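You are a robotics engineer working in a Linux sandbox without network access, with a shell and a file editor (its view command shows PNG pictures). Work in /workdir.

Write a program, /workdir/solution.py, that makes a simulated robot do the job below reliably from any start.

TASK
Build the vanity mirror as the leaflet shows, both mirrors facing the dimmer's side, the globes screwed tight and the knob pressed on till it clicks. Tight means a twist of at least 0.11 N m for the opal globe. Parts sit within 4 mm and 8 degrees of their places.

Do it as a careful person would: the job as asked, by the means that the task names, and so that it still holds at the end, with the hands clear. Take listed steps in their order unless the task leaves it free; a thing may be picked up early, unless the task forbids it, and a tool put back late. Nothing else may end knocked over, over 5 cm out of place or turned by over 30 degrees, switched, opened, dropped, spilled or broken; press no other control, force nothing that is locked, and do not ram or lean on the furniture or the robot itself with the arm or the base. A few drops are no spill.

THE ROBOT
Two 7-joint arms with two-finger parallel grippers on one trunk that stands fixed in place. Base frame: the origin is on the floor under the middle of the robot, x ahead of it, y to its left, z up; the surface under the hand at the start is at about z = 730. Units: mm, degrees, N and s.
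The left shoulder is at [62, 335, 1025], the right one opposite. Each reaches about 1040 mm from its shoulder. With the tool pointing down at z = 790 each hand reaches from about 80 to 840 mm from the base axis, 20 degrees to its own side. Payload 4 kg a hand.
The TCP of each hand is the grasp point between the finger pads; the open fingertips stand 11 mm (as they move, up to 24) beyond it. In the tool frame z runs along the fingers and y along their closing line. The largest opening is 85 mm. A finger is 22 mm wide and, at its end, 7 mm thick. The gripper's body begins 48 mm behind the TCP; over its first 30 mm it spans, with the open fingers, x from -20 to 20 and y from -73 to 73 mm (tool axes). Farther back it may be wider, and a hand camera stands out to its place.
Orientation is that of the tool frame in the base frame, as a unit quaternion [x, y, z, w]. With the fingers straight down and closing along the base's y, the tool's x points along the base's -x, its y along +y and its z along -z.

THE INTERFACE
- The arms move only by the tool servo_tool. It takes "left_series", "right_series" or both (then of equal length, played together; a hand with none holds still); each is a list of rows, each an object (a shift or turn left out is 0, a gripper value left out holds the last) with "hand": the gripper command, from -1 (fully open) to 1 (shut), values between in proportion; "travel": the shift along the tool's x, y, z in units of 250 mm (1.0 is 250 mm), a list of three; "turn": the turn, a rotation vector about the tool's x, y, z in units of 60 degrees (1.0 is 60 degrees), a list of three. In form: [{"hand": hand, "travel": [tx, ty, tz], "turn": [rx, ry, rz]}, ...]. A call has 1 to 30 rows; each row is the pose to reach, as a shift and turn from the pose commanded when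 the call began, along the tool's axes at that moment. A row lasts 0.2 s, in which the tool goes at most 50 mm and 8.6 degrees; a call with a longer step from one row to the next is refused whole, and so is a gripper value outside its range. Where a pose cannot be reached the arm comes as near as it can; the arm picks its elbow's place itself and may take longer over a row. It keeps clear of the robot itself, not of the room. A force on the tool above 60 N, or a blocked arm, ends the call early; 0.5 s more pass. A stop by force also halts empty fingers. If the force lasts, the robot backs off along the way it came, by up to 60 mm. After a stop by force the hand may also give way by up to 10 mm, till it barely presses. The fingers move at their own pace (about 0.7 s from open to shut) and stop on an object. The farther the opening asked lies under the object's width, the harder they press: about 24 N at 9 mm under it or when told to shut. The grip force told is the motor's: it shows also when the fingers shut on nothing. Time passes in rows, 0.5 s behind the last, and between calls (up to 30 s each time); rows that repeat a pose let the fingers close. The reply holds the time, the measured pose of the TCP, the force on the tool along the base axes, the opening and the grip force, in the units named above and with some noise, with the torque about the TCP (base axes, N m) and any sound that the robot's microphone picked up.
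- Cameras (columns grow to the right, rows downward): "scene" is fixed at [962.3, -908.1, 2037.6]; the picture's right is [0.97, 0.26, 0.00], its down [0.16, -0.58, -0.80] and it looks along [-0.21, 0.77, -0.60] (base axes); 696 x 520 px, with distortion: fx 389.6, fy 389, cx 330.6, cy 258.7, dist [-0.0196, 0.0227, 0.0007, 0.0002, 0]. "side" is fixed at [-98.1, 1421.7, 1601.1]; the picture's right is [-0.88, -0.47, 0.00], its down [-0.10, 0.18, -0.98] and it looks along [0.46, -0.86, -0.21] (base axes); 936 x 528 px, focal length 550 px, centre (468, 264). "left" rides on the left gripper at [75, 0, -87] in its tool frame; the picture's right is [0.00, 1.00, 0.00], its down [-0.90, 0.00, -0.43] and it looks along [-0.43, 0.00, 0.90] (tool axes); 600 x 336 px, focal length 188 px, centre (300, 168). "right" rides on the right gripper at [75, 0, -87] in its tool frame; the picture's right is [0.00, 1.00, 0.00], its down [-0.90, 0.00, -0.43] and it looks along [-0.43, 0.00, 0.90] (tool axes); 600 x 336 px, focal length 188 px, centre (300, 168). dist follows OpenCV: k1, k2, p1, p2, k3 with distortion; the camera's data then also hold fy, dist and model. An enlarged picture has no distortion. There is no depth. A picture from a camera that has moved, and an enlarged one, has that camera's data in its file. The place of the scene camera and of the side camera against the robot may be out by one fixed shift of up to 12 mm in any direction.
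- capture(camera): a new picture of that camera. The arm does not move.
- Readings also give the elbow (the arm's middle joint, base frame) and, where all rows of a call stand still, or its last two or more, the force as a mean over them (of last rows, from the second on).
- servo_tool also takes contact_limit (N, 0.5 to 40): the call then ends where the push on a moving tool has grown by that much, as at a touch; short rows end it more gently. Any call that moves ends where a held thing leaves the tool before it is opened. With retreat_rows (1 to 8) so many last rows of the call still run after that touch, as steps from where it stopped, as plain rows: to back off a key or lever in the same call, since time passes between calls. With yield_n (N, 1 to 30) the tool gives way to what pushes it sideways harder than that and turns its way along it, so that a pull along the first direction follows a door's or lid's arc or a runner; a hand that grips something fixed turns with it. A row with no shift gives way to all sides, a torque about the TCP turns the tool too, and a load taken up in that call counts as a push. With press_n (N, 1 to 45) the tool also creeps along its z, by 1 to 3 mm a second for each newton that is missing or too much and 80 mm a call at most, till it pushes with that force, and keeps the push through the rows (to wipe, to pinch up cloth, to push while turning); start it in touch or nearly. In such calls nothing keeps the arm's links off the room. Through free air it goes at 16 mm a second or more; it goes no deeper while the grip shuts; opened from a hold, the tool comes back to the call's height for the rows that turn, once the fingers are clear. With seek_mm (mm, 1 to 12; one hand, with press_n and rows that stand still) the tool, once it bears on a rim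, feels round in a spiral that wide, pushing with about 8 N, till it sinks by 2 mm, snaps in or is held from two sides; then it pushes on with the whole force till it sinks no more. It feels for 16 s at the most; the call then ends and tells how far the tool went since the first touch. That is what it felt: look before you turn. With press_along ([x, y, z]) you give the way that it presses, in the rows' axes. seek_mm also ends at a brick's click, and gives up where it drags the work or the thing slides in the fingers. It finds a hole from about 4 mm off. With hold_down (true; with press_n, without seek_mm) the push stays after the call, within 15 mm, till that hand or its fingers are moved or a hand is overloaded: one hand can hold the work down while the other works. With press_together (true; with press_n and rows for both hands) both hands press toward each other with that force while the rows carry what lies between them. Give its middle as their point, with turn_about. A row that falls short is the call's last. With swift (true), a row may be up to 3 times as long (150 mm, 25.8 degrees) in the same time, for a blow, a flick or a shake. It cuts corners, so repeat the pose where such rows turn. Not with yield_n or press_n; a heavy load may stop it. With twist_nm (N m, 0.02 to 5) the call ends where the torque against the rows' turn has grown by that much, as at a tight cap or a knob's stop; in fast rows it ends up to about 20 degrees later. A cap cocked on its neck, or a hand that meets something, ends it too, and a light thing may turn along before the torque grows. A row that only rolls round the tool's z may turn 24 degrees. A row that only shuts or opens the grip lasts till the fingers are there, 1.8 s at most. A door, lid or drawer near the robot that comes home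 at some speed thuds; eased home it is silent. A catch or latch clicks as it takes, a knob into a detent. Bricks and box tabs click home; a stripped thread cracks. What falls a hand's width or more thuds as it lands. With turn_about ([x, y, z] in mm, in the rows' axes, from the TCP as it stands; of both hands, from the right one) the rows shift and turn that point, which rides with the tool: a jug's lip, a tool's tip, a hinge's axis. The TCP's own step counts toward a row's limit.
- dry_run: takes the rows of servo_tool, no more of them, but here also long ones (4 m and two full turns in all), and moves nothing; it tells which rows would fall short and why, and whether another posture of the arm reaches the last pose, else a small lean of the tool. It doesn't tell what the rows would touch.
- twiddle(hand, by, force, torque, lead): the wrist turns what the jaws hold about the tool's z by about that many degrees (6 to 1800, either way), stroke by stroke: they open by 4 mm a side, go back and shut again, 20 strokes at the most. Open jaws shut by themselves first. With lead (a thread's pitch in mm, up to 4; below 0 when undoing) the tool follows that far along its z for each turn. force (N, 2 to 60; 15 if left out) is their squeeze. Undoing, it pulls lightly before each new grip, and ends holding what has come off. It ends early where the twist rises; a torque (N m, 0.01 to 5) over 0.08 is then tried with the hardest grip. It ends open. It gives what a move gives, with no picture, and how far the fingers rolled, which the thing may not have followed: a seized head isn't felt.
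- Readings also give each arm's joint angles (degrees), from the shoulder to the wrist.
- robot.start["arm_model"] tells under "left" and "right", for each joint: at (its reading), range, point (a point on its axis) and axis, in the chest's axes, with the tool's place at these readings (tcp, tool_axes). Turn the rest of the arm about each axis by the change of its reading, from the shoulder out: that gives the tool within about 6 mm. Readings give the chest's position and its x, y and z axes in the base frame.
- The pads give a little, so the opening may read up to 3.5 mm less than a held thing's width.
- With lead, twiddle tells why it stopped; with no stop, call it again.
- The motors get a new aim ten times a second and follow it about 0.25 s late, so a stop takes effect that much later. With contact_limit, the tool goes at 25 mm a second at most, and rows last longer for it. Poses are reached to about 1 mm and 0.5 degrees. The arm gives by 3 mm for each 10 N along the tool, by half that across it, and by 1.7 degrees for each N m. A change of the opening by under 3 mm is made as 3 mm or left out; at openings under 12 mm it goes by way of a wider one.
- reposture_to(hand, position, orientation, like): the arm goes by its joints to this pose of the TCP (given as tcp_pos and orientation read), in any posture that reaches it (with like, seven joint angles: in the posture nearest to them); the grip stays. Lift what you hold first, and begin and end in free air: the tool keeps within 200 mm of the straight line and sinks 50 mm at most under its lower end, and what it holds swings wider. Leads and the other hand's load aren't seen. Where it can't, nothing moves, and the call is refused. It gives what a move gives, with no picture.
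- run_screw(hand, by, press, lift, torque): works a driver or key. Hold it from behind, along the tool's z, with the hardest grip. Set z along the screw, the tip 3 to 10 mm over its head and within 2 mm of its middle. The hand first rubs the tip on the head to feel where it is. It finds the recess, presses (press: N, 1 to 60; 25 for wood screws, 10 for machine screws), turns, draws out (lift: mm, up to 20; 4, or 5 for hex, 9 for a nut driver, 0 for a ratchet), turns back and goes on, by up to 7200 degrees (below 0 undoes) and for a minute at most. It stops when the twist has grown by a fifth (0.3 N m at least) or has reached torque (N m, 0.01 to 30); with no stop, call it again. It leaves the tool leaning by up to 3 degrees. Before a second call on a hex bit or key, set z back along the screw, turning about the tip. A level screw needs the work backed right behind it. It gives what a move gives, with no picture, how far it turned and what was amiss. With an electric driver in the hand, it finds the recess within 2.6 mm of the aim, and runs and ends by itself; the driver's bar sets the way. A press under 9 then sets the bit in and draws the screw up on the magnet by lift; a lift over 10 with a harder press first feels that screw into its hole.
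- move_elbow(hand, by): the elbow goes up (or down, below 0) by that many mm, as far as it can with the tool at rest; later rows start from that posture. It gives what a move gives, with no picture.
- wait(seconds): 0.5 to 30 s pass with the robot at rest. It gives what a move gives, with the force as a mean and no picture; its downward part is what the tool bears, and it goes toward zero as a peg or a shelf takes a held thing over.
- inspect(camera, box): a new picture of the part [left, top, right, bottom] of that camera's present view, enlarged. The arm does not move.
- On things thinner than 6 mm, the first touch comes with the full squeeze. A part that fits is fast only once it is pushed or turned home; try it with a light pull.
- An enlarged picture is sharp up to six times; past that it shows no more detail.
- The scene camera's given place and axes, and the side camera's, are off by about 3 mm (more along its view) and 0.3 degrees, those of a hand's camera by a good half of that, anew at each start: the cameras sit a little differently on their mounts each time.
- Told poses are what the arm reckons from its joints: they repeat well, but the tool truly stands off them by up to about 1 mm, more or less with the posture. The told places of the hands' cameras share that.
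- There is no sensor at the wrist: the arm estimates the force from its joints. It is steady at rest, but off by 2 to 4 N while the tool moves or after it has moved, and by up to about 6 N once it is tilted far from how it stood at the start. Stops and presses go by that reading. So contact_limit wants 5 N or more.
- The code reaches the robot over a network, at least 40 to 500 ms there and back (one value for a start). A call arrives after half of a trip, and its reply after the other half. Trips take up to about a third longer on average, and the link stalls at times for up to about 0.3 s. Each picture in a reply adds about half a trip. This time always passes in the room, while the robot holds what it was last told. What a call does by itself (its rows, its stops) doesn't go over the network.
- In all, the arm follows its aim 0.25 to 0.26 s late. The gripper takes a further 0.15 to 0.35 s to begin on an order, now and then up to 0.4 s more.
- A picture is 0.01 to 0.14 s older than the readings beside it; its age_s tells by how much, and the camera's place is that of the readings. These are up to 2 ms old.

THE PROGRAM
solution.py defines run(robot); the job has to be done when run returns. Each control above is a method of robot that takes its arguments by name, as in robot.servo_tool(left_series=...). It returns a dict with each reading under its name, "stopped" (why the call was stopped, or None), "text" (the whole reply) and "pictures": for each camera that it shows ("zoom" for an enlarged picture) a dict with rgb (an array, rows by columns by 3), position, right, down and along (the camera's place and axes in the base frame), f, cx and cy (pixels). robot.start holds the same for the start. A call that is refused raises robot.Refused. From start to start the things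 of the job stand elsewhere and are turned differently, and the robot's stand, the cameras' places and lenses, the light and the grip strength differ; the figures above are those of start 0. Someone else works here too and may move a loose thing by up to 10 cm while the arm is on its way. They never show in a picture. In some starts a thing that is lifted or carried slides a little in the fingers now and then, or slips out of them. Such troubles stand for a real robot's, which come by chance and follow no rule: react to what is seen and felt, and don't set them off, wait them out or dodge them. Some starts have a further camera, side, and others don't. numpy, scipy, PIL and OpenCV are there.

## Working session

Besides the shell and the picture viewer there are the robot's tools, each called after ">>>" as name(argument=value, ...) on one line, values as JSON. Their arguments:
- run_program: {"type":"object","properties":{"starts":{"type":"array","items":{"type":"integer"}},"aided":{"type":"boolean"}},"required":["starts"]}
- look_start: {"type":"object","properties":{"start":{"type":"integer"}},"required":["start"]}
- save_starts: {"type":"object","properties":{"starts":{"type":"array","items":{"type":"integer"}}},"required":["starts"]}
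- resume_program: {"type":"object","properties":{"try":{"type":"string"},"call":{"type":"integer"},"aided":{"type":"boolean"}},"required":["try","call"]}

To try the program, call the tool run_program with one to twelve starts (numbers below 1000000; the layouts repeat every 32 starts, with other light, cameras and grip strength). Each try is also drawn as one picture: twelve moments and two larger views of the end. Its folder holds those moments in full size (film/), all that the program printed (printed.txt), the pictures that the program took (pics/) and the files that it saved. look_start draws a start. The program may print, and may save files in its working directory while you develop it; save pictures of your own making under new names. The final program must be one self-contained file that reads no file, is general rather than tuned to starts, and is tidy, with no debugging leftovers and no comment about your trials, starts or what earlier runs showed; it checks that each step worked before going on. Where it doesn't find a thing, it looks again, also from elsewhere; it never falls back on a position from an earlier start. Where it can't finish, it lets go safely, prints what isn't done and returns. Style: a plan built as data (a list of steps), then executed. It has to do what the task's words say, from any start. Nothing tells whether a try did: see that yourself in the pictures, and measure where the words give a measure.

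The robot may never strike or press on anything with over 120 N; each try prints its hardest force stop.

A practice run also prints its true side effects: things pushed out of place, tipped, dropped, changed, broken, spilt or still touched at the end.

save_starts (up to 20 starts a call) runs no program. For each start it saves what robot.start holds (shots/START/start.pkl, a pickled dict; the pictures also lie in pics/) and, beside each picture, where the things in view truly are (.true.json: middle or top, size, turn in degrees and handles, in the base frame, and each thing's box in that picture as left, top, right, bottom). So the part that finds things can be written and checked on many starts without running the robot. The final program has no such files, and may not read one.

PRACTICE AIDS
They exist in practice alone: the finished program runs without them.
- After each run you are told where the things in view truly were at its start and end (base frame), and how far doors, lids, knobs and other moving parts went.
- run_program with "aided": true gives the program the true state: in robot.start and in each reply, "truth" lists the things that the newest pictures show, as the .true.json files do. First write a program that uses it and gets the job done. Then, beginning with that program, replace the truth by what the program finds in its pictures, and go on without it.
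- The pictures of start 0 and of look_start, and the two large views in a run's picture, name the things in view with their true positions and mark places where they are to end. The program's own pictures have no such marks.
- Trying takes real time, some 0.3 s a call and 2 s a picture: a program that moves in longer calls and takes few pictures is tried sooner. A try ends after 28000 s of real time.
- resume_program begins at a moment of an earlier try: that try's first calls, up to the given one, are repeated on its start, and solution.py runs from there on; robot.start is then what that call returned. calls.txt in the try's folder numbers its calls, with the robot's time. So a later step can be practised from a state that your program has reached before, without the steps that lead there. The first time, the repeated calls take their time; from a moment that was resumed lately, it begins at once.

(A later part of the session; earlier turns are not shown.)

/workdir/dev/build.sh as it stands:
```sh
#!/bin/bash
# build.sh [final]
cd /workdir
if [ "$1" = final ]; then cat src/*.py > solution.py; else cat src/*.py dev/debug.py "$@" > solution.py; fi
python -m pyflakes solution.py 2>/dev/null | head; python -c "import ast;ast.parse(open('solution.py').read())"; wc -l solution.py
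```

```bash
ps aux | grep -c python; ps aux | grep python | head; cat /tmp/a.txt | tail -20; echo ----; cat /tmp/b.txt | tail -20; cd /workdir; wc -l src/*.py; cat dev/replay_held.py
```

```text
2
agent     7739  0.0  0.0   4320  2664 ?        S    06:37   0:00 grep python
029_start69 |glob 0>0 1>1 0>0 |glob 1>1 0>0 0>1 |glob 1>1 0>0 0>0 |glob 3>2 4>5 5>4 5>5 6>4 7>3(t5>2) 6>3(t5>1) 8>4(t8>0) 7>3(t6>2) 6>3(t7>1) 7>3(t8>1) 7>2(t6>2) 7>3(t7>1) 7>3(t7>1) 6>2(t6>1) 3>3 2>2 6>7(t5>6)
029_start68 |glob 1>1 1>1 1>1 |glob 1>1 1>1 0>0 |glob 7>1(t25>1) 3>1(t17>0) 1>1 |glob 2>2 2>2 1>1 |glob 2>1 2>2 3>2 3>2 3>2 2>2
026_start36 |glob 2>1 1>0 2>0 |glob 0>0 1>1 1>1 |glob 2>2 3>3(t4>5) 1>1 1>1 3>3(t4>3) 1>1 1>1 3>3(t6>5) 0>1 1>1 3>3(t6>5) 0>1 1>1 2>2(t4>3) 0>1 1>2 3>3(t6>6) 1>2 |glob 2>2 2>1 3>2
----
   118 src/a_geometry.py
   150 src/b_shapes.py
   108 src/c_pictures.py
   221 src/d_fitting.py
   223 src/e_arm.py
   187 src/f_planning.py
    52 src/g_crew.py
   166 src/h_finding.py
   224 src/i_grasping.py
   243 src/j_watch.py
   389 src/k_job.py
  2081 total
"""replays the sights of logged runs with the present measure_held"""
from off import *
def sights(R):
    out=[]; 
    for i,F in enumerate(R.fits):
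        if F['free'][0][0][1]==.5 and F['free'][0][0][4]==3:
            if out and out[-1][0]==F['views']: out[-1][1].append(i)
            else: out.append((F['views'],[i]))
    return out
class A: pass
NAMES={POST:'grooved post',PANEL:'mirror panel',BAR:'light bar',MAGNIFIER:'round magnifier',GLOBE:'opal globe',KNOB:'dimmer knob'}
def replay(pat,shapes):
    R=Run(pat); arm=A(); prev=None; line=[]
    for vs,idx in sights(R):
        V,Fr,O,_=R.case(idx[0],'before'); part=Fr[0].things[0]
        if part.shape not in shapes: continue
        poses=[p for p,_ in V[0].robot]; arm.pose=min(poses,key=lambda p:norm(p[:3,3]-part.centre)); arm.load=part
        key=R.fits[idx[0]]['before'][0][0][2]; n=R.raw[vs[0]]['n']
        between=[F for F in R.fits[prev[1]:idx[0]] if len(F['views'])==1] if prev else 1
        if between: arm.as_gripped=inv(arm.pose)@part.pose; line.append('|'+part.shape.name[:4])
        prev=(key,idx[-1])
        L=R.fits[idx[-1]]; ids=[e[2] for e in L['before'][1]] if len(L['before'])>1 else []
        hosts=[o for o,e in zip(O,R.fits[idx[0]]['others']) if e[2] in ids]; hosts.sort(key=lambda h:h.shape is not BASE)
        old=Thing(part.shape,L['after'][0][0][1])
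        tr=min([t for t in V[0].truth if t['name']==NAMES[part.shape]] or [None],key=lambda t:t and norm(part.centre-t['centre']))
        try: f=measure_held(V,arm,World(O),hosts)
        except Trouble: line.append('TROUBLE'); continue
        if tr is None: continue
        hb=[t for t in V[0].truth if t['name']=='vanity mirror base']; eo=en=0
        if hosts and hosts[0].shape is BASE and hb:
            en=(hosts[0].centre-hb[0]['centre']); eo=carried(L['after'][1][0][1],BASE.centre)-hb[0]['centre']
        e=[norm((t.centre-tr['centre']-b)[:2]) for t,b in((old,eo),(part,en))]; tl=[abs(angle(t.pose[:3,2],Z)-tr['tilt']) for t in(old,part)]
        ALL.append((part.shape.name,*e,*tl)); line.append(f'{e[0]:.0f}>{e[1]:.0f}'+(f'(t{tl[0]:.0f}>{tl[1]:.0f})' if max(tl)>3.5 else ''))
    print(pat,' '.join(line),flush=True)
ALL=[]
shapes=[SH[s] for s in sys.argv[1].split(',')]
for pat in sys.argv[2:]: replay(pat,shapes)
for s in shapes:
    a=np.array([e[1:] for e in ALL if e[0]==s.name]); print(s.name,len(a),'rms old,new pos / tilt',np.round(np.sqrt((a**2).mean(0)),2))
```

```bash
cd /workdir; cat src/j_watch.py
```

```text
# ---------------------------------------------------------------- keeping track of the things

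GOOD_FIT, FAIR_FIT, POOR_FIT = 0.55, 0.4, 0.3


def outline(*things):
    return np.vstack([carried(thing.pose, thing.shape.corners) for thing in things])


def offset_from(part, pose):
    """How far the farthest corner of the part is from where it would be at the pose."""
    return norm(outline(part) - carried(pose, part.shape.corners), axis=1).max()


def turned(thing, turns):
    """The thing's pose turned about the middle of its main piece by each of the rotation vectors."""
    pivot = carried(thing.pose, thing.shape.solids[0].centre)
    return [motion(np.array([0, 0, 0, *turn]), np.eye(3), pivot) @ thing.pose for turn in turns]


def settled(thing, world):
    """The poses near the present one in which the thing rests squarely, in its rest or on the floor."""
    poses, lies = [], ALL_LIES[thing.shape]
    for lie in [lie for lie in lies if world.has_under(lie.rest, thing.centre)] or [lie for lie in lies if not lie.rest]:
        turns = [pose[:3, :3] @ rotation(lie.turn).T for pose in lookalikes(thing.shape, levelled(thing))]
        turn = max(turns, key=lambda matrix: round(matrix[2, 2], 3))
        if angle(turn[:, 2], Z) < 25:
            pose = lie.pose(0, 0, world.floor(thing.centre), heading(turn[:, 0]))
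            poses.append(shifted(pose, (thing.centre - carried(pose, thing.shape.centre)) * (1, 1, 0)))
    return poses


def rolled(globe):
    """The globe's pose, and the ways that it could lie or stand with its ball at the same place."""
    turns = [np.eye(3)] + [rotation(Z * yaw) @ rotation(Y * 70) for yaw in range(0, 360, 30)]
    return [globe.pose] + [frame(globe.pose[:3, 3], turn) for turn in turns]


def propped(thing, world):
    """The poses in which a thing that rests squarely would lie if something held one of its sides up."""
    along = max(thing.pose[:3, :3].T * np.ptp(thing.shape.box, axis=0)[:, None] * (1, 1, 0), key=norm)
    poses = turned(thing, [tilt * unit(axis) for axis in (along, np.cross(Z, along)) for tilt in (7, -7, 16, -16, 28, -28)])
    return [shifted(pose, Z * (world.floor(thing.centre) - 3 - carried(pose, thing.shape.skin)[:, 2].min())) for pose in poses]


def sunk(shape, pose):
    return carried(pose, shape.skin)[:, 2].min() < TABLE_Z - 4 - 0.15 * shape.radius


def measure(views, thing, world):
    """Fits a thing as resting squarely, unless it fits clearly better askew or at another height."""
    shape, squarely = thing.shape, settled(thing, world)

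    def freely(poses):
        return best_fit(views, thing, poses, lambda: standing([thing], 8, 5, 6, 12), world.things, 8)

    if shape is GLOBE:
        freely([thing.pose])
        freely([pose for pose in rolled(thing) if not sunk(shape, pose)] or [thing.pose])
    turns = [0 * Z, 15 * Z, -15 * Z]
    turns += [tilt * levelled(thing)[:3, 1] for tilt in (-20, 20, 40) if shape in (GLOBE, KNOB)]
    freely(turned(thing, turns))
    askew = freely(lookalikes(shape, thing.pose))
    askew_pose = thing.pose
    squarely += settled(thing, world)
    if squarely:
        square = best_fit(views, thing, lookalikes(shape, *squarely), lambda: standing([thing], 6, 0.4, 0.1, 8), world.things, 6)
        square_pose = thing.pose
        if shape not in (BASE, GLOBE) and POOR_FIT < max(square.quality, askew.quality) < 0.7:
            freely([askew_pose] + propped(thing, world))
            askew, askew_pose = freely(lookalikes(shape, thing.pose)), thing.pose
        if square.merit > askew.merit - 0.06 or shape is BASE:
            thing.pose = square_pose
            return square
    thing.pose = askew_pose
    return Fit() if sunk(shape, askew_pose) else askew


def measure_held(views, arm, world, hosts):
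    """Fits the part in the fingers together with its hosts; returns the fit of each.

    The part is taken to sit about as it was gripped, until it has clearly slid along the pads or turned between them.
    """
    part, play, axes = arm.load, np.array(HANDLING[arm.load.shape].play), arm.pose[:3, :3]
    gripped = arm.pose @ arm.as_gripped
    point = min(HANDLING[part.shape].points, key=lambda point: norm(carried(arm.as_gripped, point)))
    pivot = carried(gripped, point)

    def freedom():
        return Freedom([part], play, axes, carried(part.pose, point))

    def slid(pose, slides, turns=(0,)):
        return [motion(np.array([x, 0, z, 0, turn, 0]), axes, carried(pose, point)) @ pose for x, z in slides for turn in turns]

    def best_of(poses, reach):
        return best_fit(views, part, poses, freedom, world.things, reach, 0.08).quality

    down, turns = -axes[2, ::2], (0, 9, -9, 20, -20, 35, -35)
    quality = best_of(slid(gripped, np.outer((0, 6, -6), down)) + slid(gripped, [(0, 0)], (5, -5)), 3.5)
    if quality < GOOD_FIT or offset_from(part, gripped) > 4:
        best_of([part.pose] + slid(gripped, lathe([(6, 0), (12, 0)], count=8)[:, :2]), 5)
        quality = best_of(slid(part.pose, [(0, 0)], turns) + slid(gripped, np.outer((-8, 0, 8, 16), down), turns), 5)
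    if quality < (FAIR_FIT if hosts else POOR_FIT):
        raise Trouble(f"the {part.shape.name} is not seen well in the fingers")
    if offset_from(part, gripped) > 3:
        moved = part.pose @ inv(gripped)
        change = np.concatenate([(carried(moved, pivot) - pivot) @ axes, rotation_vector(moved[:3, :3]) @ axes])
        gripped = motion(change * (play > 1), axes, pivot) @ gripped
    part.pose, arm.as_gripped = gripped, inv(arm.pose) @ gripped
    fits = fit(views, [freedom()] + ([standing(hosts, 3, 0.7, 0.1, 1.5)] if hosts else []), world.things, 3.5)
    arm.in_hand = inv(arm.pose) @ part.pose
    return fits


class Watch(Crew):
    """Finds the things, and finds them again when they are no longer where they were."""

    def __init__(self, robot):
        super().__init__(robot)
        self.surveys, self.survey_views, self.troubles = 0, [], 0

    def survey(self):
        """Pictures of the mat and the table round it; each survey takes them from other places than the last."""
        world = self.world
        elevations = ((83, 70, 60), (65, 75, 55))[self.surveys % 2]
        azimuths = ((0,), (30, 330, 150, 210), (60, 300, 120, 240))[self.surveys % 3]
        self.surveys, self.survey_views = self.surveys + 1, []
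        world.mat = world.mat or Chart([self.look(rectangle(300, 300, MAT_Z, 490, y), 430, elevations, azimuths)
                                        for y in (360, 30, -300)]).mat()
        spots = world.mat.centre + block((0,), (-420, -210, 0, 210, 420), (0,))[:, None] + block((-140, 10, 160), (0,), (18,))
        self.survey_views = [self.look(spot + rectangle(155, 250, 0), 430, elevations, azimuths) for spot in np.vstack(spots)]
        return Chart(self.survey_views)

    def take_stock(self):
        world, chart = self.world, self.survey()
        world.mat = chart.mat()
        on_mat = carried(world.mat.pose, rectangle(140, 420, 0))[:, :2]
        for thing in chart.find(world, (BASE, LEAFLET, BAR, PANEL), USUAL_LIES):
            if thing.shape is PANEL:
                world.things.append(Thing(PANEL_REST, level(*thing.pose[:2, 3], MAT_Z, heading(thing.pose[:3, 1]))))
        chart.find(world, (POST_REST, GLOBE_REST, MAGNIFIER_REST), USUAL_LIES, (on_mat.min(axis=0), on_mat.max(axis=0)))
        chart.find(world, (POST, GLOBE, MAGNIFIER, KNOB), USUAL_LIES)
        absent = [shape.name for shape in STOCK if world.missing(shape)]
        if absent and self.surveys < 2 or world.missing(BASE) or world.missing(LEAFLET):
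            raise Trouble("not found: " + ", ".join(absent))
        world.base = world.all(BASE)[0]

    def calibrate(self):
        """Finds how the cameras sit on the hands, from views of the base from all sides."""
        world, base, views = self.world, self.world.base, []
        for arm, (azimuth, elevation) in itertools.product(self.arms, ((0, 80), (90, 55), (180, 80), (270, 55))):
            for _, pose in itertools.islice(viewpoints(world, [arm], outline(base), 280, (elevation, 68, 45),
                                                       (azimuth, azimuth - 30, azimuth + 30), base), 1):
                with suppress(Trouble):
                    self.go(arm, pose)
                    views.append(self.picture(arm, outline(base)))
        world.set_base(base.pose)
        if best_fit(views, base, lookalikes(BASE, base.pose), lambda: standing([base], 8, 2, LEVEL), world.things, 7).quality < FAIR_FIT:
            self.search(base)
            raise Trouble("the base was not where it had been")
        world.set_base(base.pose)
        rests = world.all(GLOBE_REST) + world.all(MAGNIFIER_REST) + world.all(POST_REST)
        fit(views + self.survey_views, [standing([base], 8, 0.5, LEVEL)] + [standing([rest], 8, 4, LEVEL) for rest in rests],
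            world.things, 5, calibrate=True)
        for thing in [world.mat] + [thing for thing in world.things if thing not in (base, *rests)]:
            result = fit(self.survey_views, [standing([thing], 4, 3, 3 if thing.shape in HANDLING else LEVEL, 5)], world.things, 4)[0]
            if thing.shape in HANDLING and result.quality < 0.5:
                self.locate(thing)
        self.survey_views = []

    def close_views(self, thing):
        """Pictures of a thing from above and from its broad side; after troubles, from other sides than before."""
        distance, dice = 170 + 0.7 * thing.shape.radius, np.random.default_rng(self.troubles)

        def look(elevations, azimuths):
            chosen = dice.permutation(azimuths)[:len(azimuths) // (3 if self.troubles > 1 else 1)]
            return self.look(outline(thing), distance, elevations, chosen, thing)

        views = [look((80, 65, 55), range(0, 360, 30))]
        if thing.shape is GLOBE and thing.seat is None:
            best_fit(views, thing, rolled(thing), lambda: standing([thing], 8, 3, 2, 12), self.world.things, 8)
        return views + [look((50, 60, 40), heading(levelled(thing)[:3, 1]) + np.array([0, 30, 150, 180, 210, 330]))]

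    def examine(self, thing):
        """Measures a thing from close by; tells whether it is there."""
        return measure(self.close_views(thing), thing, self.world).quality > GOOD_FIT

    def search(self, thing):
        """Looks for a thing that has left its place: close by from two sides, then all over the table."""
        world, shape, spot = self.world, thing.shape, thing.centre
        members = world.assembly() if thing is world.base else [thing]
        world.things = [other for other in world.things if other not in members]
        try:
            for attempt in range(4):
                if attempt < 2:
                    near = rectangle(150, 150, MAT_Z + 15, *spot[:2])
                    chart = Chart([self.look(near, 430, (83, 70, 60), range(azimuth, azimuth + 360, 180))
                                   for azimuth in (45 * attempt, 45 * attempt + 90)])
                else:
                    chart = self.survey()
                for floor in (MAT_Z, world.base.pose[2, 3]):
                    for found in chart.find(world, [shape], ALL_LIES, floor=floor):
                        there = self.examine(found)
                        world.things.remove(found)
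                        if there:
                            thing.pose = found.pose
                            return
        finally:
            world.things += members
            world.set_base(world.base.pose)
        raise Fatal(f"the {shape.name} was not found")

    def locate(self, thing, *elsewhere):
        """Finds a thing where it is thought to be, at one of the other poses or by a search."""
        for pose in (before := thing.pose, *elsewhere):
            thing.pose = pose
            if self.examine(thing):
                return
        thing.pose = before
        self.search(thing)

    def sees_base(self, views):
        """Measures the base with all that is built in; tells whether it is about where it was."""
        world = self.world
        world.set_base(world.base.pose)
        before = world.base.pose
        if fit(views, [standing(world.assembly(), 3, 0.5, 0.1, 2)], world.things, 5)[0].quality > GOOD_FIT:
            return True
        world.set_base(before)
        return False

    def locate_base(self):
        points = outline(*self.world.assembly())
        if not (self.sees_base(self.both_pictures(points))
                or self.sees_base([self.look(points, 330, (65, 55, 75), subject=self.world.base)])):
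            self.search(self.world.base)

    def front_view(self, part, turns=(0, 25, -25, 50, -50, 180, 205, 155)):
        """A picture of a part and the base from the dimmer's side or, failing that, from behind."""
        base = self.world.base
        return self.look(outline(part, base), 320, (50, 40, 60), [heading(base.pose[:3, 1]) + turn for turn in turns], part)
```

```bash
cd /workdir; export PYTHONPATH=$PYTHONPATH:/workdir/dev; dev/build.sh; (time timeout 400 python dev/replay_held.py "mirror panel" 029_start68) > /tmp/a.txt 2>&1 & cd /workdir; export PYTHONPATH=$PYTHONPATH:/workdir/dev; sleep 3; (time timeout 400 python dev/replay_held.py "light bar,round magnifier,dimmer knob,grooved post" 029_start69) > /tmp/b.txt 2>&1; wait; cat /tmp/a.txt /tmp/b.txt
```

```text
2183 solution.py
029_start68 |mirr 4>3 4>3 3>3 4>3 4>4 5>4 4>4 2>0 4>4 4>3 4>4 5>4 4>3 4>4 4>4 5>4 4>3 5>4 5>4 5>4 5>4 5>4 5>4 6>5 4>4 5>4 6>5 5>5 6>5 5>5 7>6 6>5 6>5 6>5 6>5 3>3 3>3 4>3 3>2 |mirr 4>3 4>3 5>4 5>4 4>3 4>3 4>4 5>4 5>4 4>3 5>4 6>5 5>4 5>5 5>4 5>4 5>4 5>5 5>4 4>4 4>4 4>3 4>4 5>4 5>4 6>5 5>4 2>1 5>4 5>5 6>5 6>5 7>6 6>5 6>5 5>4 2>2 3>1 2>1 2>1 |mirr 3>3 4>3 4>4 4>4 3>3 4>4 3>3 5>4 4>3 4>4 5>4 4>4 5>4 6>5 4>3 5>4 6>5 5>4 6>5 7>6 6>5 1>2 2>2 2>1 3>2 |mirr 3>3 2>2 3>2 0>0
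mirror panel 108 rms old,new pos / tilt [4.57 3.92 0.35 0.33]

real	2m2.785s
user	2m0.972s
sys	0m2.074s
Traceback (most recent call last):
  File "/workdir/dev/replay_held.py", line 36, in <module>
    shapes=[SH[s] for s in sys.argv[1].split(',')]
            ~~^^^
KeyError: 'round magnifier'

real	0m1.253s
user	0m1.262s
sys	0m0.016s
```

```bash
cd /workdir; cat src/k_job.py
```

```text
# ---------------------------------------------------------------- the work

THREAD_PITCH, TIGHTENING_NM = 2.0, 0.18
TWISTING = Handling(GLOBE, 36.0, [0 * Z], (Y,), (0,), ((0, 14, 0),), ALL_ROUND, stand_off=45, least_spare=15)
STROKE = -np.linspace(0, 60, 16)
STROKING = Handling(GLOBE, 36.0, [-3 * Z], (Y,), (15, 22, 30), ((0, 13, 0),), ALL_ROUND, sweep=STROKE[3::3],
                    stand_off=45, least_spare=15)
PRESSING = Handling(KNOB, 0.0, [18 * Z], (Y,), (6, 10, 17, 25, 35, 45, 55), ((10, 0, 0), (-10, 0, 0)), ALL_ROUND,
                    stand_off=25, least_spare=15)
NUDGES = [0 * X] * 2 + [bearing(turn) for turn in (90, 270, 0, 180)] + [1.9 * bearing(turn) for turn in range(30, 390, 60)]


class Job(Watch):
    """Takes parts to their places; whereabouts are the poses where the part in hand would be if it had slipped."""

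    whereabouts = ()

    def hosts(self, place):
        return self.world.assembly() if place.host is self.world.base else [place.host] if place.host else []

    def confirm(self, arm, part):
        """Measures the part that the hand is about to take; returns the small motion that this shows."""
        before = part.pose
        result = fit([self.picture(arm, outline(part))], [standing([part], 1.5, 0.2, 0.1, 2)], self.world.things, 3)[0]
        if result.quality < FAIR_FIT or offset_from(part, before) > 6:
            part.pose = before
            raise Trouble(f"the {part.shape.name} is no longer where it was")
        return part.pose @ inv(before)

    def pick_up(self, part, transfer):
        arm, handling = transfer.arm, HANDLING[part.shape]
        arm.fingers(handling.opening_in(Room(self.world, [part]), transfer.tool))
        self.go(arm, backed(transfer.tool, handling.stand_off))
        tool = self.confirm(arm, part) @ transfer.tool
        arm.move(backed(tool, handling.stand_off - 10))
        if arm.feel(tool, 8, 5) and apart(arm.pose, tool)[0] > 2:
            raise Trouble(f"the hand met something on its way to the {part.shape.name}")
        self.confirm(arm, part)
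        arm.fingers(max(handling.width - 12, 0))
        if abs(arm.opening - handling.width + 1) > 3.5:
            raise Trouble(f"the fingers did not close on the {part.shape.name}")
        arm.load, part.seat, self.whereabouts = part, None, [part.pose]
        arm.in_hand = arm.as_gripped = inv(transfer.grasp)
        arm.move(shifted(arm.aim, Z * 32), 6)
        if self.world.base.is_under(part.centre) and not self.sees_base(self.both_pictures(outline(self.world.base))):
            arm.feel(shifted(arm.aim, -Z * 32))
            self.let_go(arm)
            raise Trouble(f"the base came up with the {part.shape.name}")

    def sight(self, arm, place):
        """Measures the part in the fingers and what it goes into, in the same pictures."""
        world, part, hosts = self.world, arm.load, self.hosts(place)
        if not arm.holds():
            raise Trouble(f"the {part.shape.name} has slipped from the fingers")
        part.pose = arm.pose @ arm.in_hand
        views = self.both_pictures(np.vstack([outline(part), carried(place.pose, part.shape.corners)]))
        views += [self.picture(arm, outline(*hosts))] if hosts else []
        world.set_base(world.base.pose)
        if any(result.quality < FAIR_FIT for result in measure_held(views, arm, world, hosts)[1:]):
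            raise Trouble(f"the {hosts[0].shape.name} is no longer where it was")

    def as_held(self, arm, place):
        """The cost of putting the held part at the place, and the place as the part will be turned in it."""
        access = Access(Room(self.world, [arm.load]), arm, HANDLING[arm.load.shape], place, inv(arm.in_hand)[None], 0.0)
        cost, tool = access.best(0)
        return cost, None if tool is None else Place(place.host, place.offset @ inv(place.pose) @ tool @ arm.in_hand, place.depth)

    def lower(self, arm, place, nudge):
        """Lowers the held part just into its place and then all the way; tells whether it got there."""
        part = arm.load
        feet = np.array([-X, X]) * max(part.shape.box[1, 0] - 30, 0)
        arm.move(shifted(place.pose @ inv(arm.in_hand), nudge + Z * (place.depth + 4)), 4)
        for height in [place.depth - 4] * (place.depth > 14) + [-1 if place.depth else -3]:
            touched = arm.feel(shifted(arm.aim, Z * (place.pose[2, 3] + height - (arm.aim @ arm.in_hand)[2, 3])))
            if touched and height > 0:
                return False
            self.sight(arm, place)
            off = carried(part.pose, feet) - carried(shifted(place.pose, Z * max(height, 0)), feet)
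            if np.abs(off[:, 2]).max() > (3 if place.depth else 7) or norm(off, axis=1).max() > 8:
                return False
            if place.depth and angle(part.pose[:3, 2], place.pose[:3, 2]) > 9:
                return False
        return True

    def raise_to(self, arm, place, height):
        arm.move(shifted(arm.aim, Z * max(place.pose[2, 3] + height - (arm.aim @ arm.in_hand)[2, 3], 0)), 6)

    def let_go(self, arm):
        part = arm.load
        part.pose = arm.pose @ arm.in_hand
        arm.load = None
        arm.fingers(HANDLING[part.shape].opening_in(Room(self.world, [part]), arm.aim))
        arm.move(backed(arm.aim, HANDLING[part.shape].stand_off), 10)

    def put_down(self, arm, place):
        """Carries the held part to a place and sets it in; where it meets a rim it is lifted and aimed anew."""
        name, place = arm.load.shape.name, self.as_held(arm, place)[1]
        if place is None:
            raise Trouble(f"the {name} cannot be put there as it sits in the fingers")
        self.go(arm, shifted(place.pose @ inv(arm.in_hand), Z * (place.depth + 35)))
        self.sight(arm, place)
        height, self.whereabouts = place.depth + 35, [place.pose]
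        for nudge in NUDGES:
            if self.as_held(arm, place)[1] is None:
                raise Trouble(f"the {name} has slid too far in the fingers")
            arm.follow(arm.line(shifted(place.pose @ inv(arm.in_hand), Z * height), 8))
            height = place.depth + 8
            arm.move(shifted(place.pose @ inv(arm.in_hand), Z * height), 8)
            self.sight(arm, place)
            if self.lower(arm, place, place.pose[:3, :3] @ nudge * HANDLING[arm.load.shape].slack):
                return self.let_go(arm)
            self.raise_to(arm, place, height + 4)
            self.sight(arm, place)
        raise Trouble(f"the {name} did not go in")

    def set_aside(self, arm):
        """Puts the held part down in its rest or on a free spot of the mat; failing that, just as it hangs."""
        planner, hanging = Planner(self.world, [arm], arm.load), frame(axes=HAND_DOWN) @ arm.in_hand
        lowest = min(carried(hanging, arm.load.shape.skin)[:, 2].min(), -fingertip(arm.opening) - 3)
        lie = Lie(rotation_vector(hanging[:3, :3]), hanging[2, 3] - lowest, 360)
        stops = planner.stops + [(100.0, place) for place in planner.free_places(lie, 20)]
        if self.troubles > 2 and arm.load.shape is not PANEL:
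            stops = [(penalty, stop) for penalty, stop in stops if stop.host is None]
        stops = [(penalty + self.as_held(arm, stop)[0], stop) for penalty, stop in stops]
        if not stops:
            raise Trouble(f"there is no place to put the {arm.load.shape.name} down")
        self.put_down(arm, min(stops, key=lambda entry: entry[0])[1])

    def sits_at(self, part, seat, views):
        """Measures a part against the base; tells whether it is at the seat, the right way round."""
        world = self.world
        world.set_base(world.base.pose)
        part.pose = world.base.pose @ seat

        def resting():
            return Freedom([part], (2, 2, 2, 1, 1, 0.3), np.eye(3), part.pose[:3, 3])

        poses = lookalikes(part.shape, part.pose) if part.seat is None else [part.pose]
        best_fit(views, part, poses, resting, world.things, 4, 0.15)
        others = standing([thing for thing in world.assembly() if thing is not part], 1, 0.5, 0.1, 0.5)
        quality = fit(views, [resting(), others], world.things, 3)[0].quality
        distance, turn = apart(part.pose, world.base.pose @ seat)
        return quality > FAIR_FIT and distance < 3.5 and turn < 7

    def check_seat(self, part, seat):
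        """Takes a part as built in if it is seen at its seat, at once or from closer by."""
        world = self.world
        seat = min(seat @ HANDLING[part.shape].symmetries, key=lambda pose: apart(world.base.pose @ pose, part.pose)[1])
        views = self.both_pictures(outline(part, *world.all(BAR) * (part.shape is GLOBE) or [world.base]))
        views += [self.front_view(part)] if part.shape in (PANEL, MAGNIFIER) else []
        if not self.sits_at(part, seat, views):
            part.pose = world.base.pose @ seat
            if not self.sits_at(part, seat, views + self.close_views(part)):
                raise Trouble(f"the {part.shape.name} is not seen at its place")
        part.seat = seat

    def seated(self, seat):
        """The part that is built in at or just over a seat, if any."""
        return next((thing for thing in self.world.assembly()[1:] if apart(thing.seat, seat)[0] < 8), None)

    def make_room(self, part, place):
        """Takes a loose neighbour away from a part that no hand gets at; first one that alone is in the way."""
        world = self.world
        near = [thing for thing in world.things if thing.shape in HANDLING and thing.seat is None
                and thing is not part and norm(thing.centre - part.centre) < 90 + thing.shape.radius]

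        def cost_without(*others):
            return Planner(world.without(*others), self.arms, part).plan(place).cost

        if cost_without(*near) == np.inf:
            near = []
        for other in sorted(near, key=lambda other: (cost_without(other), norm(other.centre - part.centre))):
            self.locate(other)
            transfer = Planner(world, self.arms, other, self.troubles).away_from(part.centre)
            if transfer.arm:
                self.pick_up(other, transfer)
                return self.put_down(transfer.arm, transfer.place)
        raise Trouble(f"no grasp takes the {part.shape.name} to its place")

    def build_in(self, shape, seat, depth):
        """Takes a loose part of the shape to its seat on the base."""
        world = self.world
        if self.seated(seat):
            return
        place = Place(world.base, seat, depth)
        self.locate_base()
        loose = [thing for thing in world.all(shape) if thing.seat is None]
        if not loose:
            loose = [Thing(shape, world.mat.pose)]
            self.search(loose[0])
        part = min(loose, key=lambda thing: norm(thing.pose[:3, 3] - place.pose[:3, 3]))
        if len(loose) > 1 and norm(part.pose[:3, 3] - place.pose[:3, 3]) > 30:
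            part = min(loose, key=lambda thing: Planner(world, self.arms, thing, self.troubles).plan(place).cost)
        for _ in range(6):
            self.locate(part)
            if norm(part.centre - carried(place.pose, shape.centre)) < 3.5:
                with suppress(Trouble):
                    return self.check_seat(part, seat)
            transfer = Planner(world, self.arms, part, self.troubles).plan(place)
            if transfer.arm is None:
                self.make_room(part, place)
                continue
            self.pick_up(part, transfer)
            self.put_down(transfer.arm, transfer.place)
            if transfer.place is place:
                return self.check_seat(part, seat)
        raise Trouble(f"the {shape.name} got no nearer to its place")

    def reach_for(self, part, *handlings):
        """Brings a hand to stand off from a built-in part, by the first handling that gets at it.

        Returns the arm, the tool's pose at the part and that handling.
        """
        place, room = Place(None, part.pose), Room(self.world, [part])
        for handling in handlings:
            choices = [(access.best(index)[0] + penalty, arm, access.best(index)[1]) for arm in self.arms
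                       for access in [Access(room, arm, handling, place, handling.grasps)]
                       for index, penalty in enumerate(handling.penalties)]
            _, arm, tool = min(choices, key=lambda choice: choice[0])
            if tool is not None:
                break
        else:
            raise Trouble(f"no hand gets at the {part.shape.name}")
        grasp = inv(part.pose) @ tool
        arm.fingers(handling.opening)
        self.go(arm, backed(tool, handling.stand_off))
        if not self.sees_base(self.both_pictures(outline(*self.world.assembly()))):
            self.locate_base()
            raise Trouble("the base was not where it had been")
        return arm, part.pose @ grasp, handling

    @staticmethod
    def twist_upright(arm):
        """Screws a globe in by rolling the wrist; tells whether the torque was reached."""
        for _ in range(4):
            reply = arm.twiddle(720, lead=THREAD_PITCH, torque=TIGHTENING_NM, force=15)
            if "torque asked for" in str(reply["stopped"]) + reply["text"]:
                return True
        return False

    @staticmethod
    def twist_leaning(arm, globe, tool):
        """Screws a far globe in by swinging a leaning hand round it; the whole arm's torque reading is coarse,
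        so it counts as tight only when it resists three strokes in a row."""
        stroke = [globe.pose @ level(0, 0, 0, yaw) @ inv(globe.pose) @ tool for yaw in STROKE]
        stalls = 0
        for _ in range(30):
            arm.fingers(STROKING.width - 12)
            stopped = arm.send(stroke[1:], twist_nm=0.3)["stopped"]
            twist = arm.reading("wrist_torque")[2]
            arm.fingers(STROKING.opening - 4)
            stalls = stalls + 1 if stopped or twist - arm.reading("wrist_torque")[2] > 0.22 else 0
            if stalls == 3:
                return True
            reached = np.argmin([apart(pose, arm.pose)[1] for pose in stroke])
            arm.follow(stroke[reached::-1] + stroke[:1])
        return False

    def screw_tight(self, seat):
        globe = self.seated(seat)
        arm, tool, handling = self.reach_for(globe, TWISTING, STROKING)
        arm.move(backed(tool, 35), 12)
        if arm.feel(tool, 8, 5) and apart(arm.pose, tool)[0] > 2:
            raise Trouble("the hand met something on its way to the globe")
        tight = self.twist_upright(arm) if handling is TWISTING else self.twist_leaning(arm, globe, tool)
        arm.fingers(handling.opening + 6)
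        arm.move(backed(arm.aim, handling.stand_off), 10)
        self.check_seat(globe, seat)
        if not tight:
            raise Trouble("the globe did not get tight")

    def press_home(self, seat):
        knob = self.seated(seat)
        arm, tool, _ = self.reach_for(knob, PRESSING)
        arm.fingers(0.0)
        heard = len(self.link.sounds)
        arm.move(shifted(tool, Z * 12), 10)
        arm.feel(shifted(tool, -Z * 4))
        arm.press_down(25)
        arm.move(backed(arm.aim, 25), 10)
        arm.move(backed(tool, PRESSING.stand_off), 10)
        knob.clicked |= any("snap" in sound or "click" in sound for sound in self.link.sounds[heard:])
        if not knob.clicked:
            raise Trouble("the knob did not click")
        self.check_seat(knob, seat)

    def look_over(self):
        """Checks the finished work from the dimmer's side."""
        world = self.world
        front = heading(world.base.pose[:3, 1])
        views = [self.look(outline(*world.assembly()), 360, (45, 55, 65), front + side * np.array([20, 40, 60, 80]), world.base)
                 for side in (1, -1)]
        if not self.sees_base(views):
            raise Trouble("the base is no longer where it was")
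        for part in world.assembly()[1:]:
            if not self.sits_at(part, part.seat, views):
                self.check_seat(part, part.seat)

    def clear_hands(self):
        for arm in self.arms:
            self.park(arm)

    def recover(self):
        """Leaves both hands empty and clear of the work."""
        for arm in sorted(self.arms, key=lambda arm: arm.load is not None):
            arm.forget_aim()
            if arm.load is None:
                self.back_off(arm)
            elif arm.holds():
                with suppress(Trouble):
                    arm.rise(arm.aim[2, 3] + np.clip(1000 - arm.aim[2, 3], 40, 160))
                self.locate_base()
                self.set_aside(arm)
            else:
                part, arm.load = arm.load, None
                self.back_off(arm)
                part.pose, *elsewhere = self.whereabouts
                self.locate(part, *elsewhere)

    def give_up(self):
        """Puts down what is held, if need be right where it is, and takes the hands away."""
        with suppress(Trouble, Fatal):
            self.recover()
        for arm in self.arms:
            with suppress(Trouble):
                if arm.load:
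                    arm.feel(shifted(arm.aim, Z * (TABLE_Z - arm.aim[2, 3])), 6, 5)
                    self.let_go(arm)
                self.park(arm)

    def back_off(self, arm):
        if Room(self.world).round_hand(arm.pose, arm.opening) < 15:
            arm.fingers(min(arm.opening + 15, Arm.FULL_OPENING) if arm.reading("grasp_force") > 3 else arm.asked)
            arm.feel(backed(arm.aim, 55), 12, 5)


# ---------------------------------------------------------------- the plan

@dataclass
class Step:
    title: str
    action: object
    arguments: tuple = ()


def make_plan():
    """The leaflet's steps; seats are poses in the base's frame, each with the depth that the part goes in."""
    knob = level(55, -30, 0)
    plan = [Step("find the parts", Job.take_stock),
            Step("measure the base", Job.calibrate),
            Step("stand the first post in the base", Job.build_in, (POST, level(-100, 22, -22, 0), 22)),
            Step("stand the second post in the base", Job.build_in, (POST, level(100, 22, -22, 180), 22)),
            Step("slide the mirror panel between the posts", Job.build_in, (PANEL, level(0, 22, 0), 128)),
            Step("lay the light bar on the posts", Job.build_in, (BAR, level(0, 22, 128), 12))]
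    for number, x in enumerate(LAMP_PLACES, 1):
        plan += [Step(f"set globe {number} in its socket", Job.build_in, (GLOBE, level(x, 22, 189), 6)),
                 Step(f"screw globe {number} tight", Job.screw_tight, (level(x, 22, 183),))]
    return plan + [Step("stand the magnifier in the base", Job.build_in, (MAGNIFIER, level(-55, -30, 40), 16)),
                   Step("set the knob on its shaft", Job.build_in, (KNOB, shifted(knob, 2 * Z), 9)),
                   Step("press the knob on till it clicks", Job.press_home, (knob,)),
                   Step("look the work over", Job.look_over),
                   Step("take the hands away", Job.clear_hands)]


def perform(job, step, tries=8):
    """Carries a step out, clearing up and beginning it anew after each trouble."""
    for job.troubles in range(tries):
        try:
            if job.troubles:
                job.recover()
            return step.action(job, *step.arguments)
        except Trouble as trouble:
            print(f"{step.title}: {trouble}")
    raise Fatal(f"could not {step.title}")


def run(robot):
    job, pending = Job(robot), make_plan()
    try:
        while pending:
            perform(job, pending[0])
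            pending.pop(0)
    except Fatal as reason:
        job.give_up()
        print(f"Stopped: {reason}. Not done: " + "; ".join(step.title for step in pending))
    else:
        print("The vanity mirror is built.")
```

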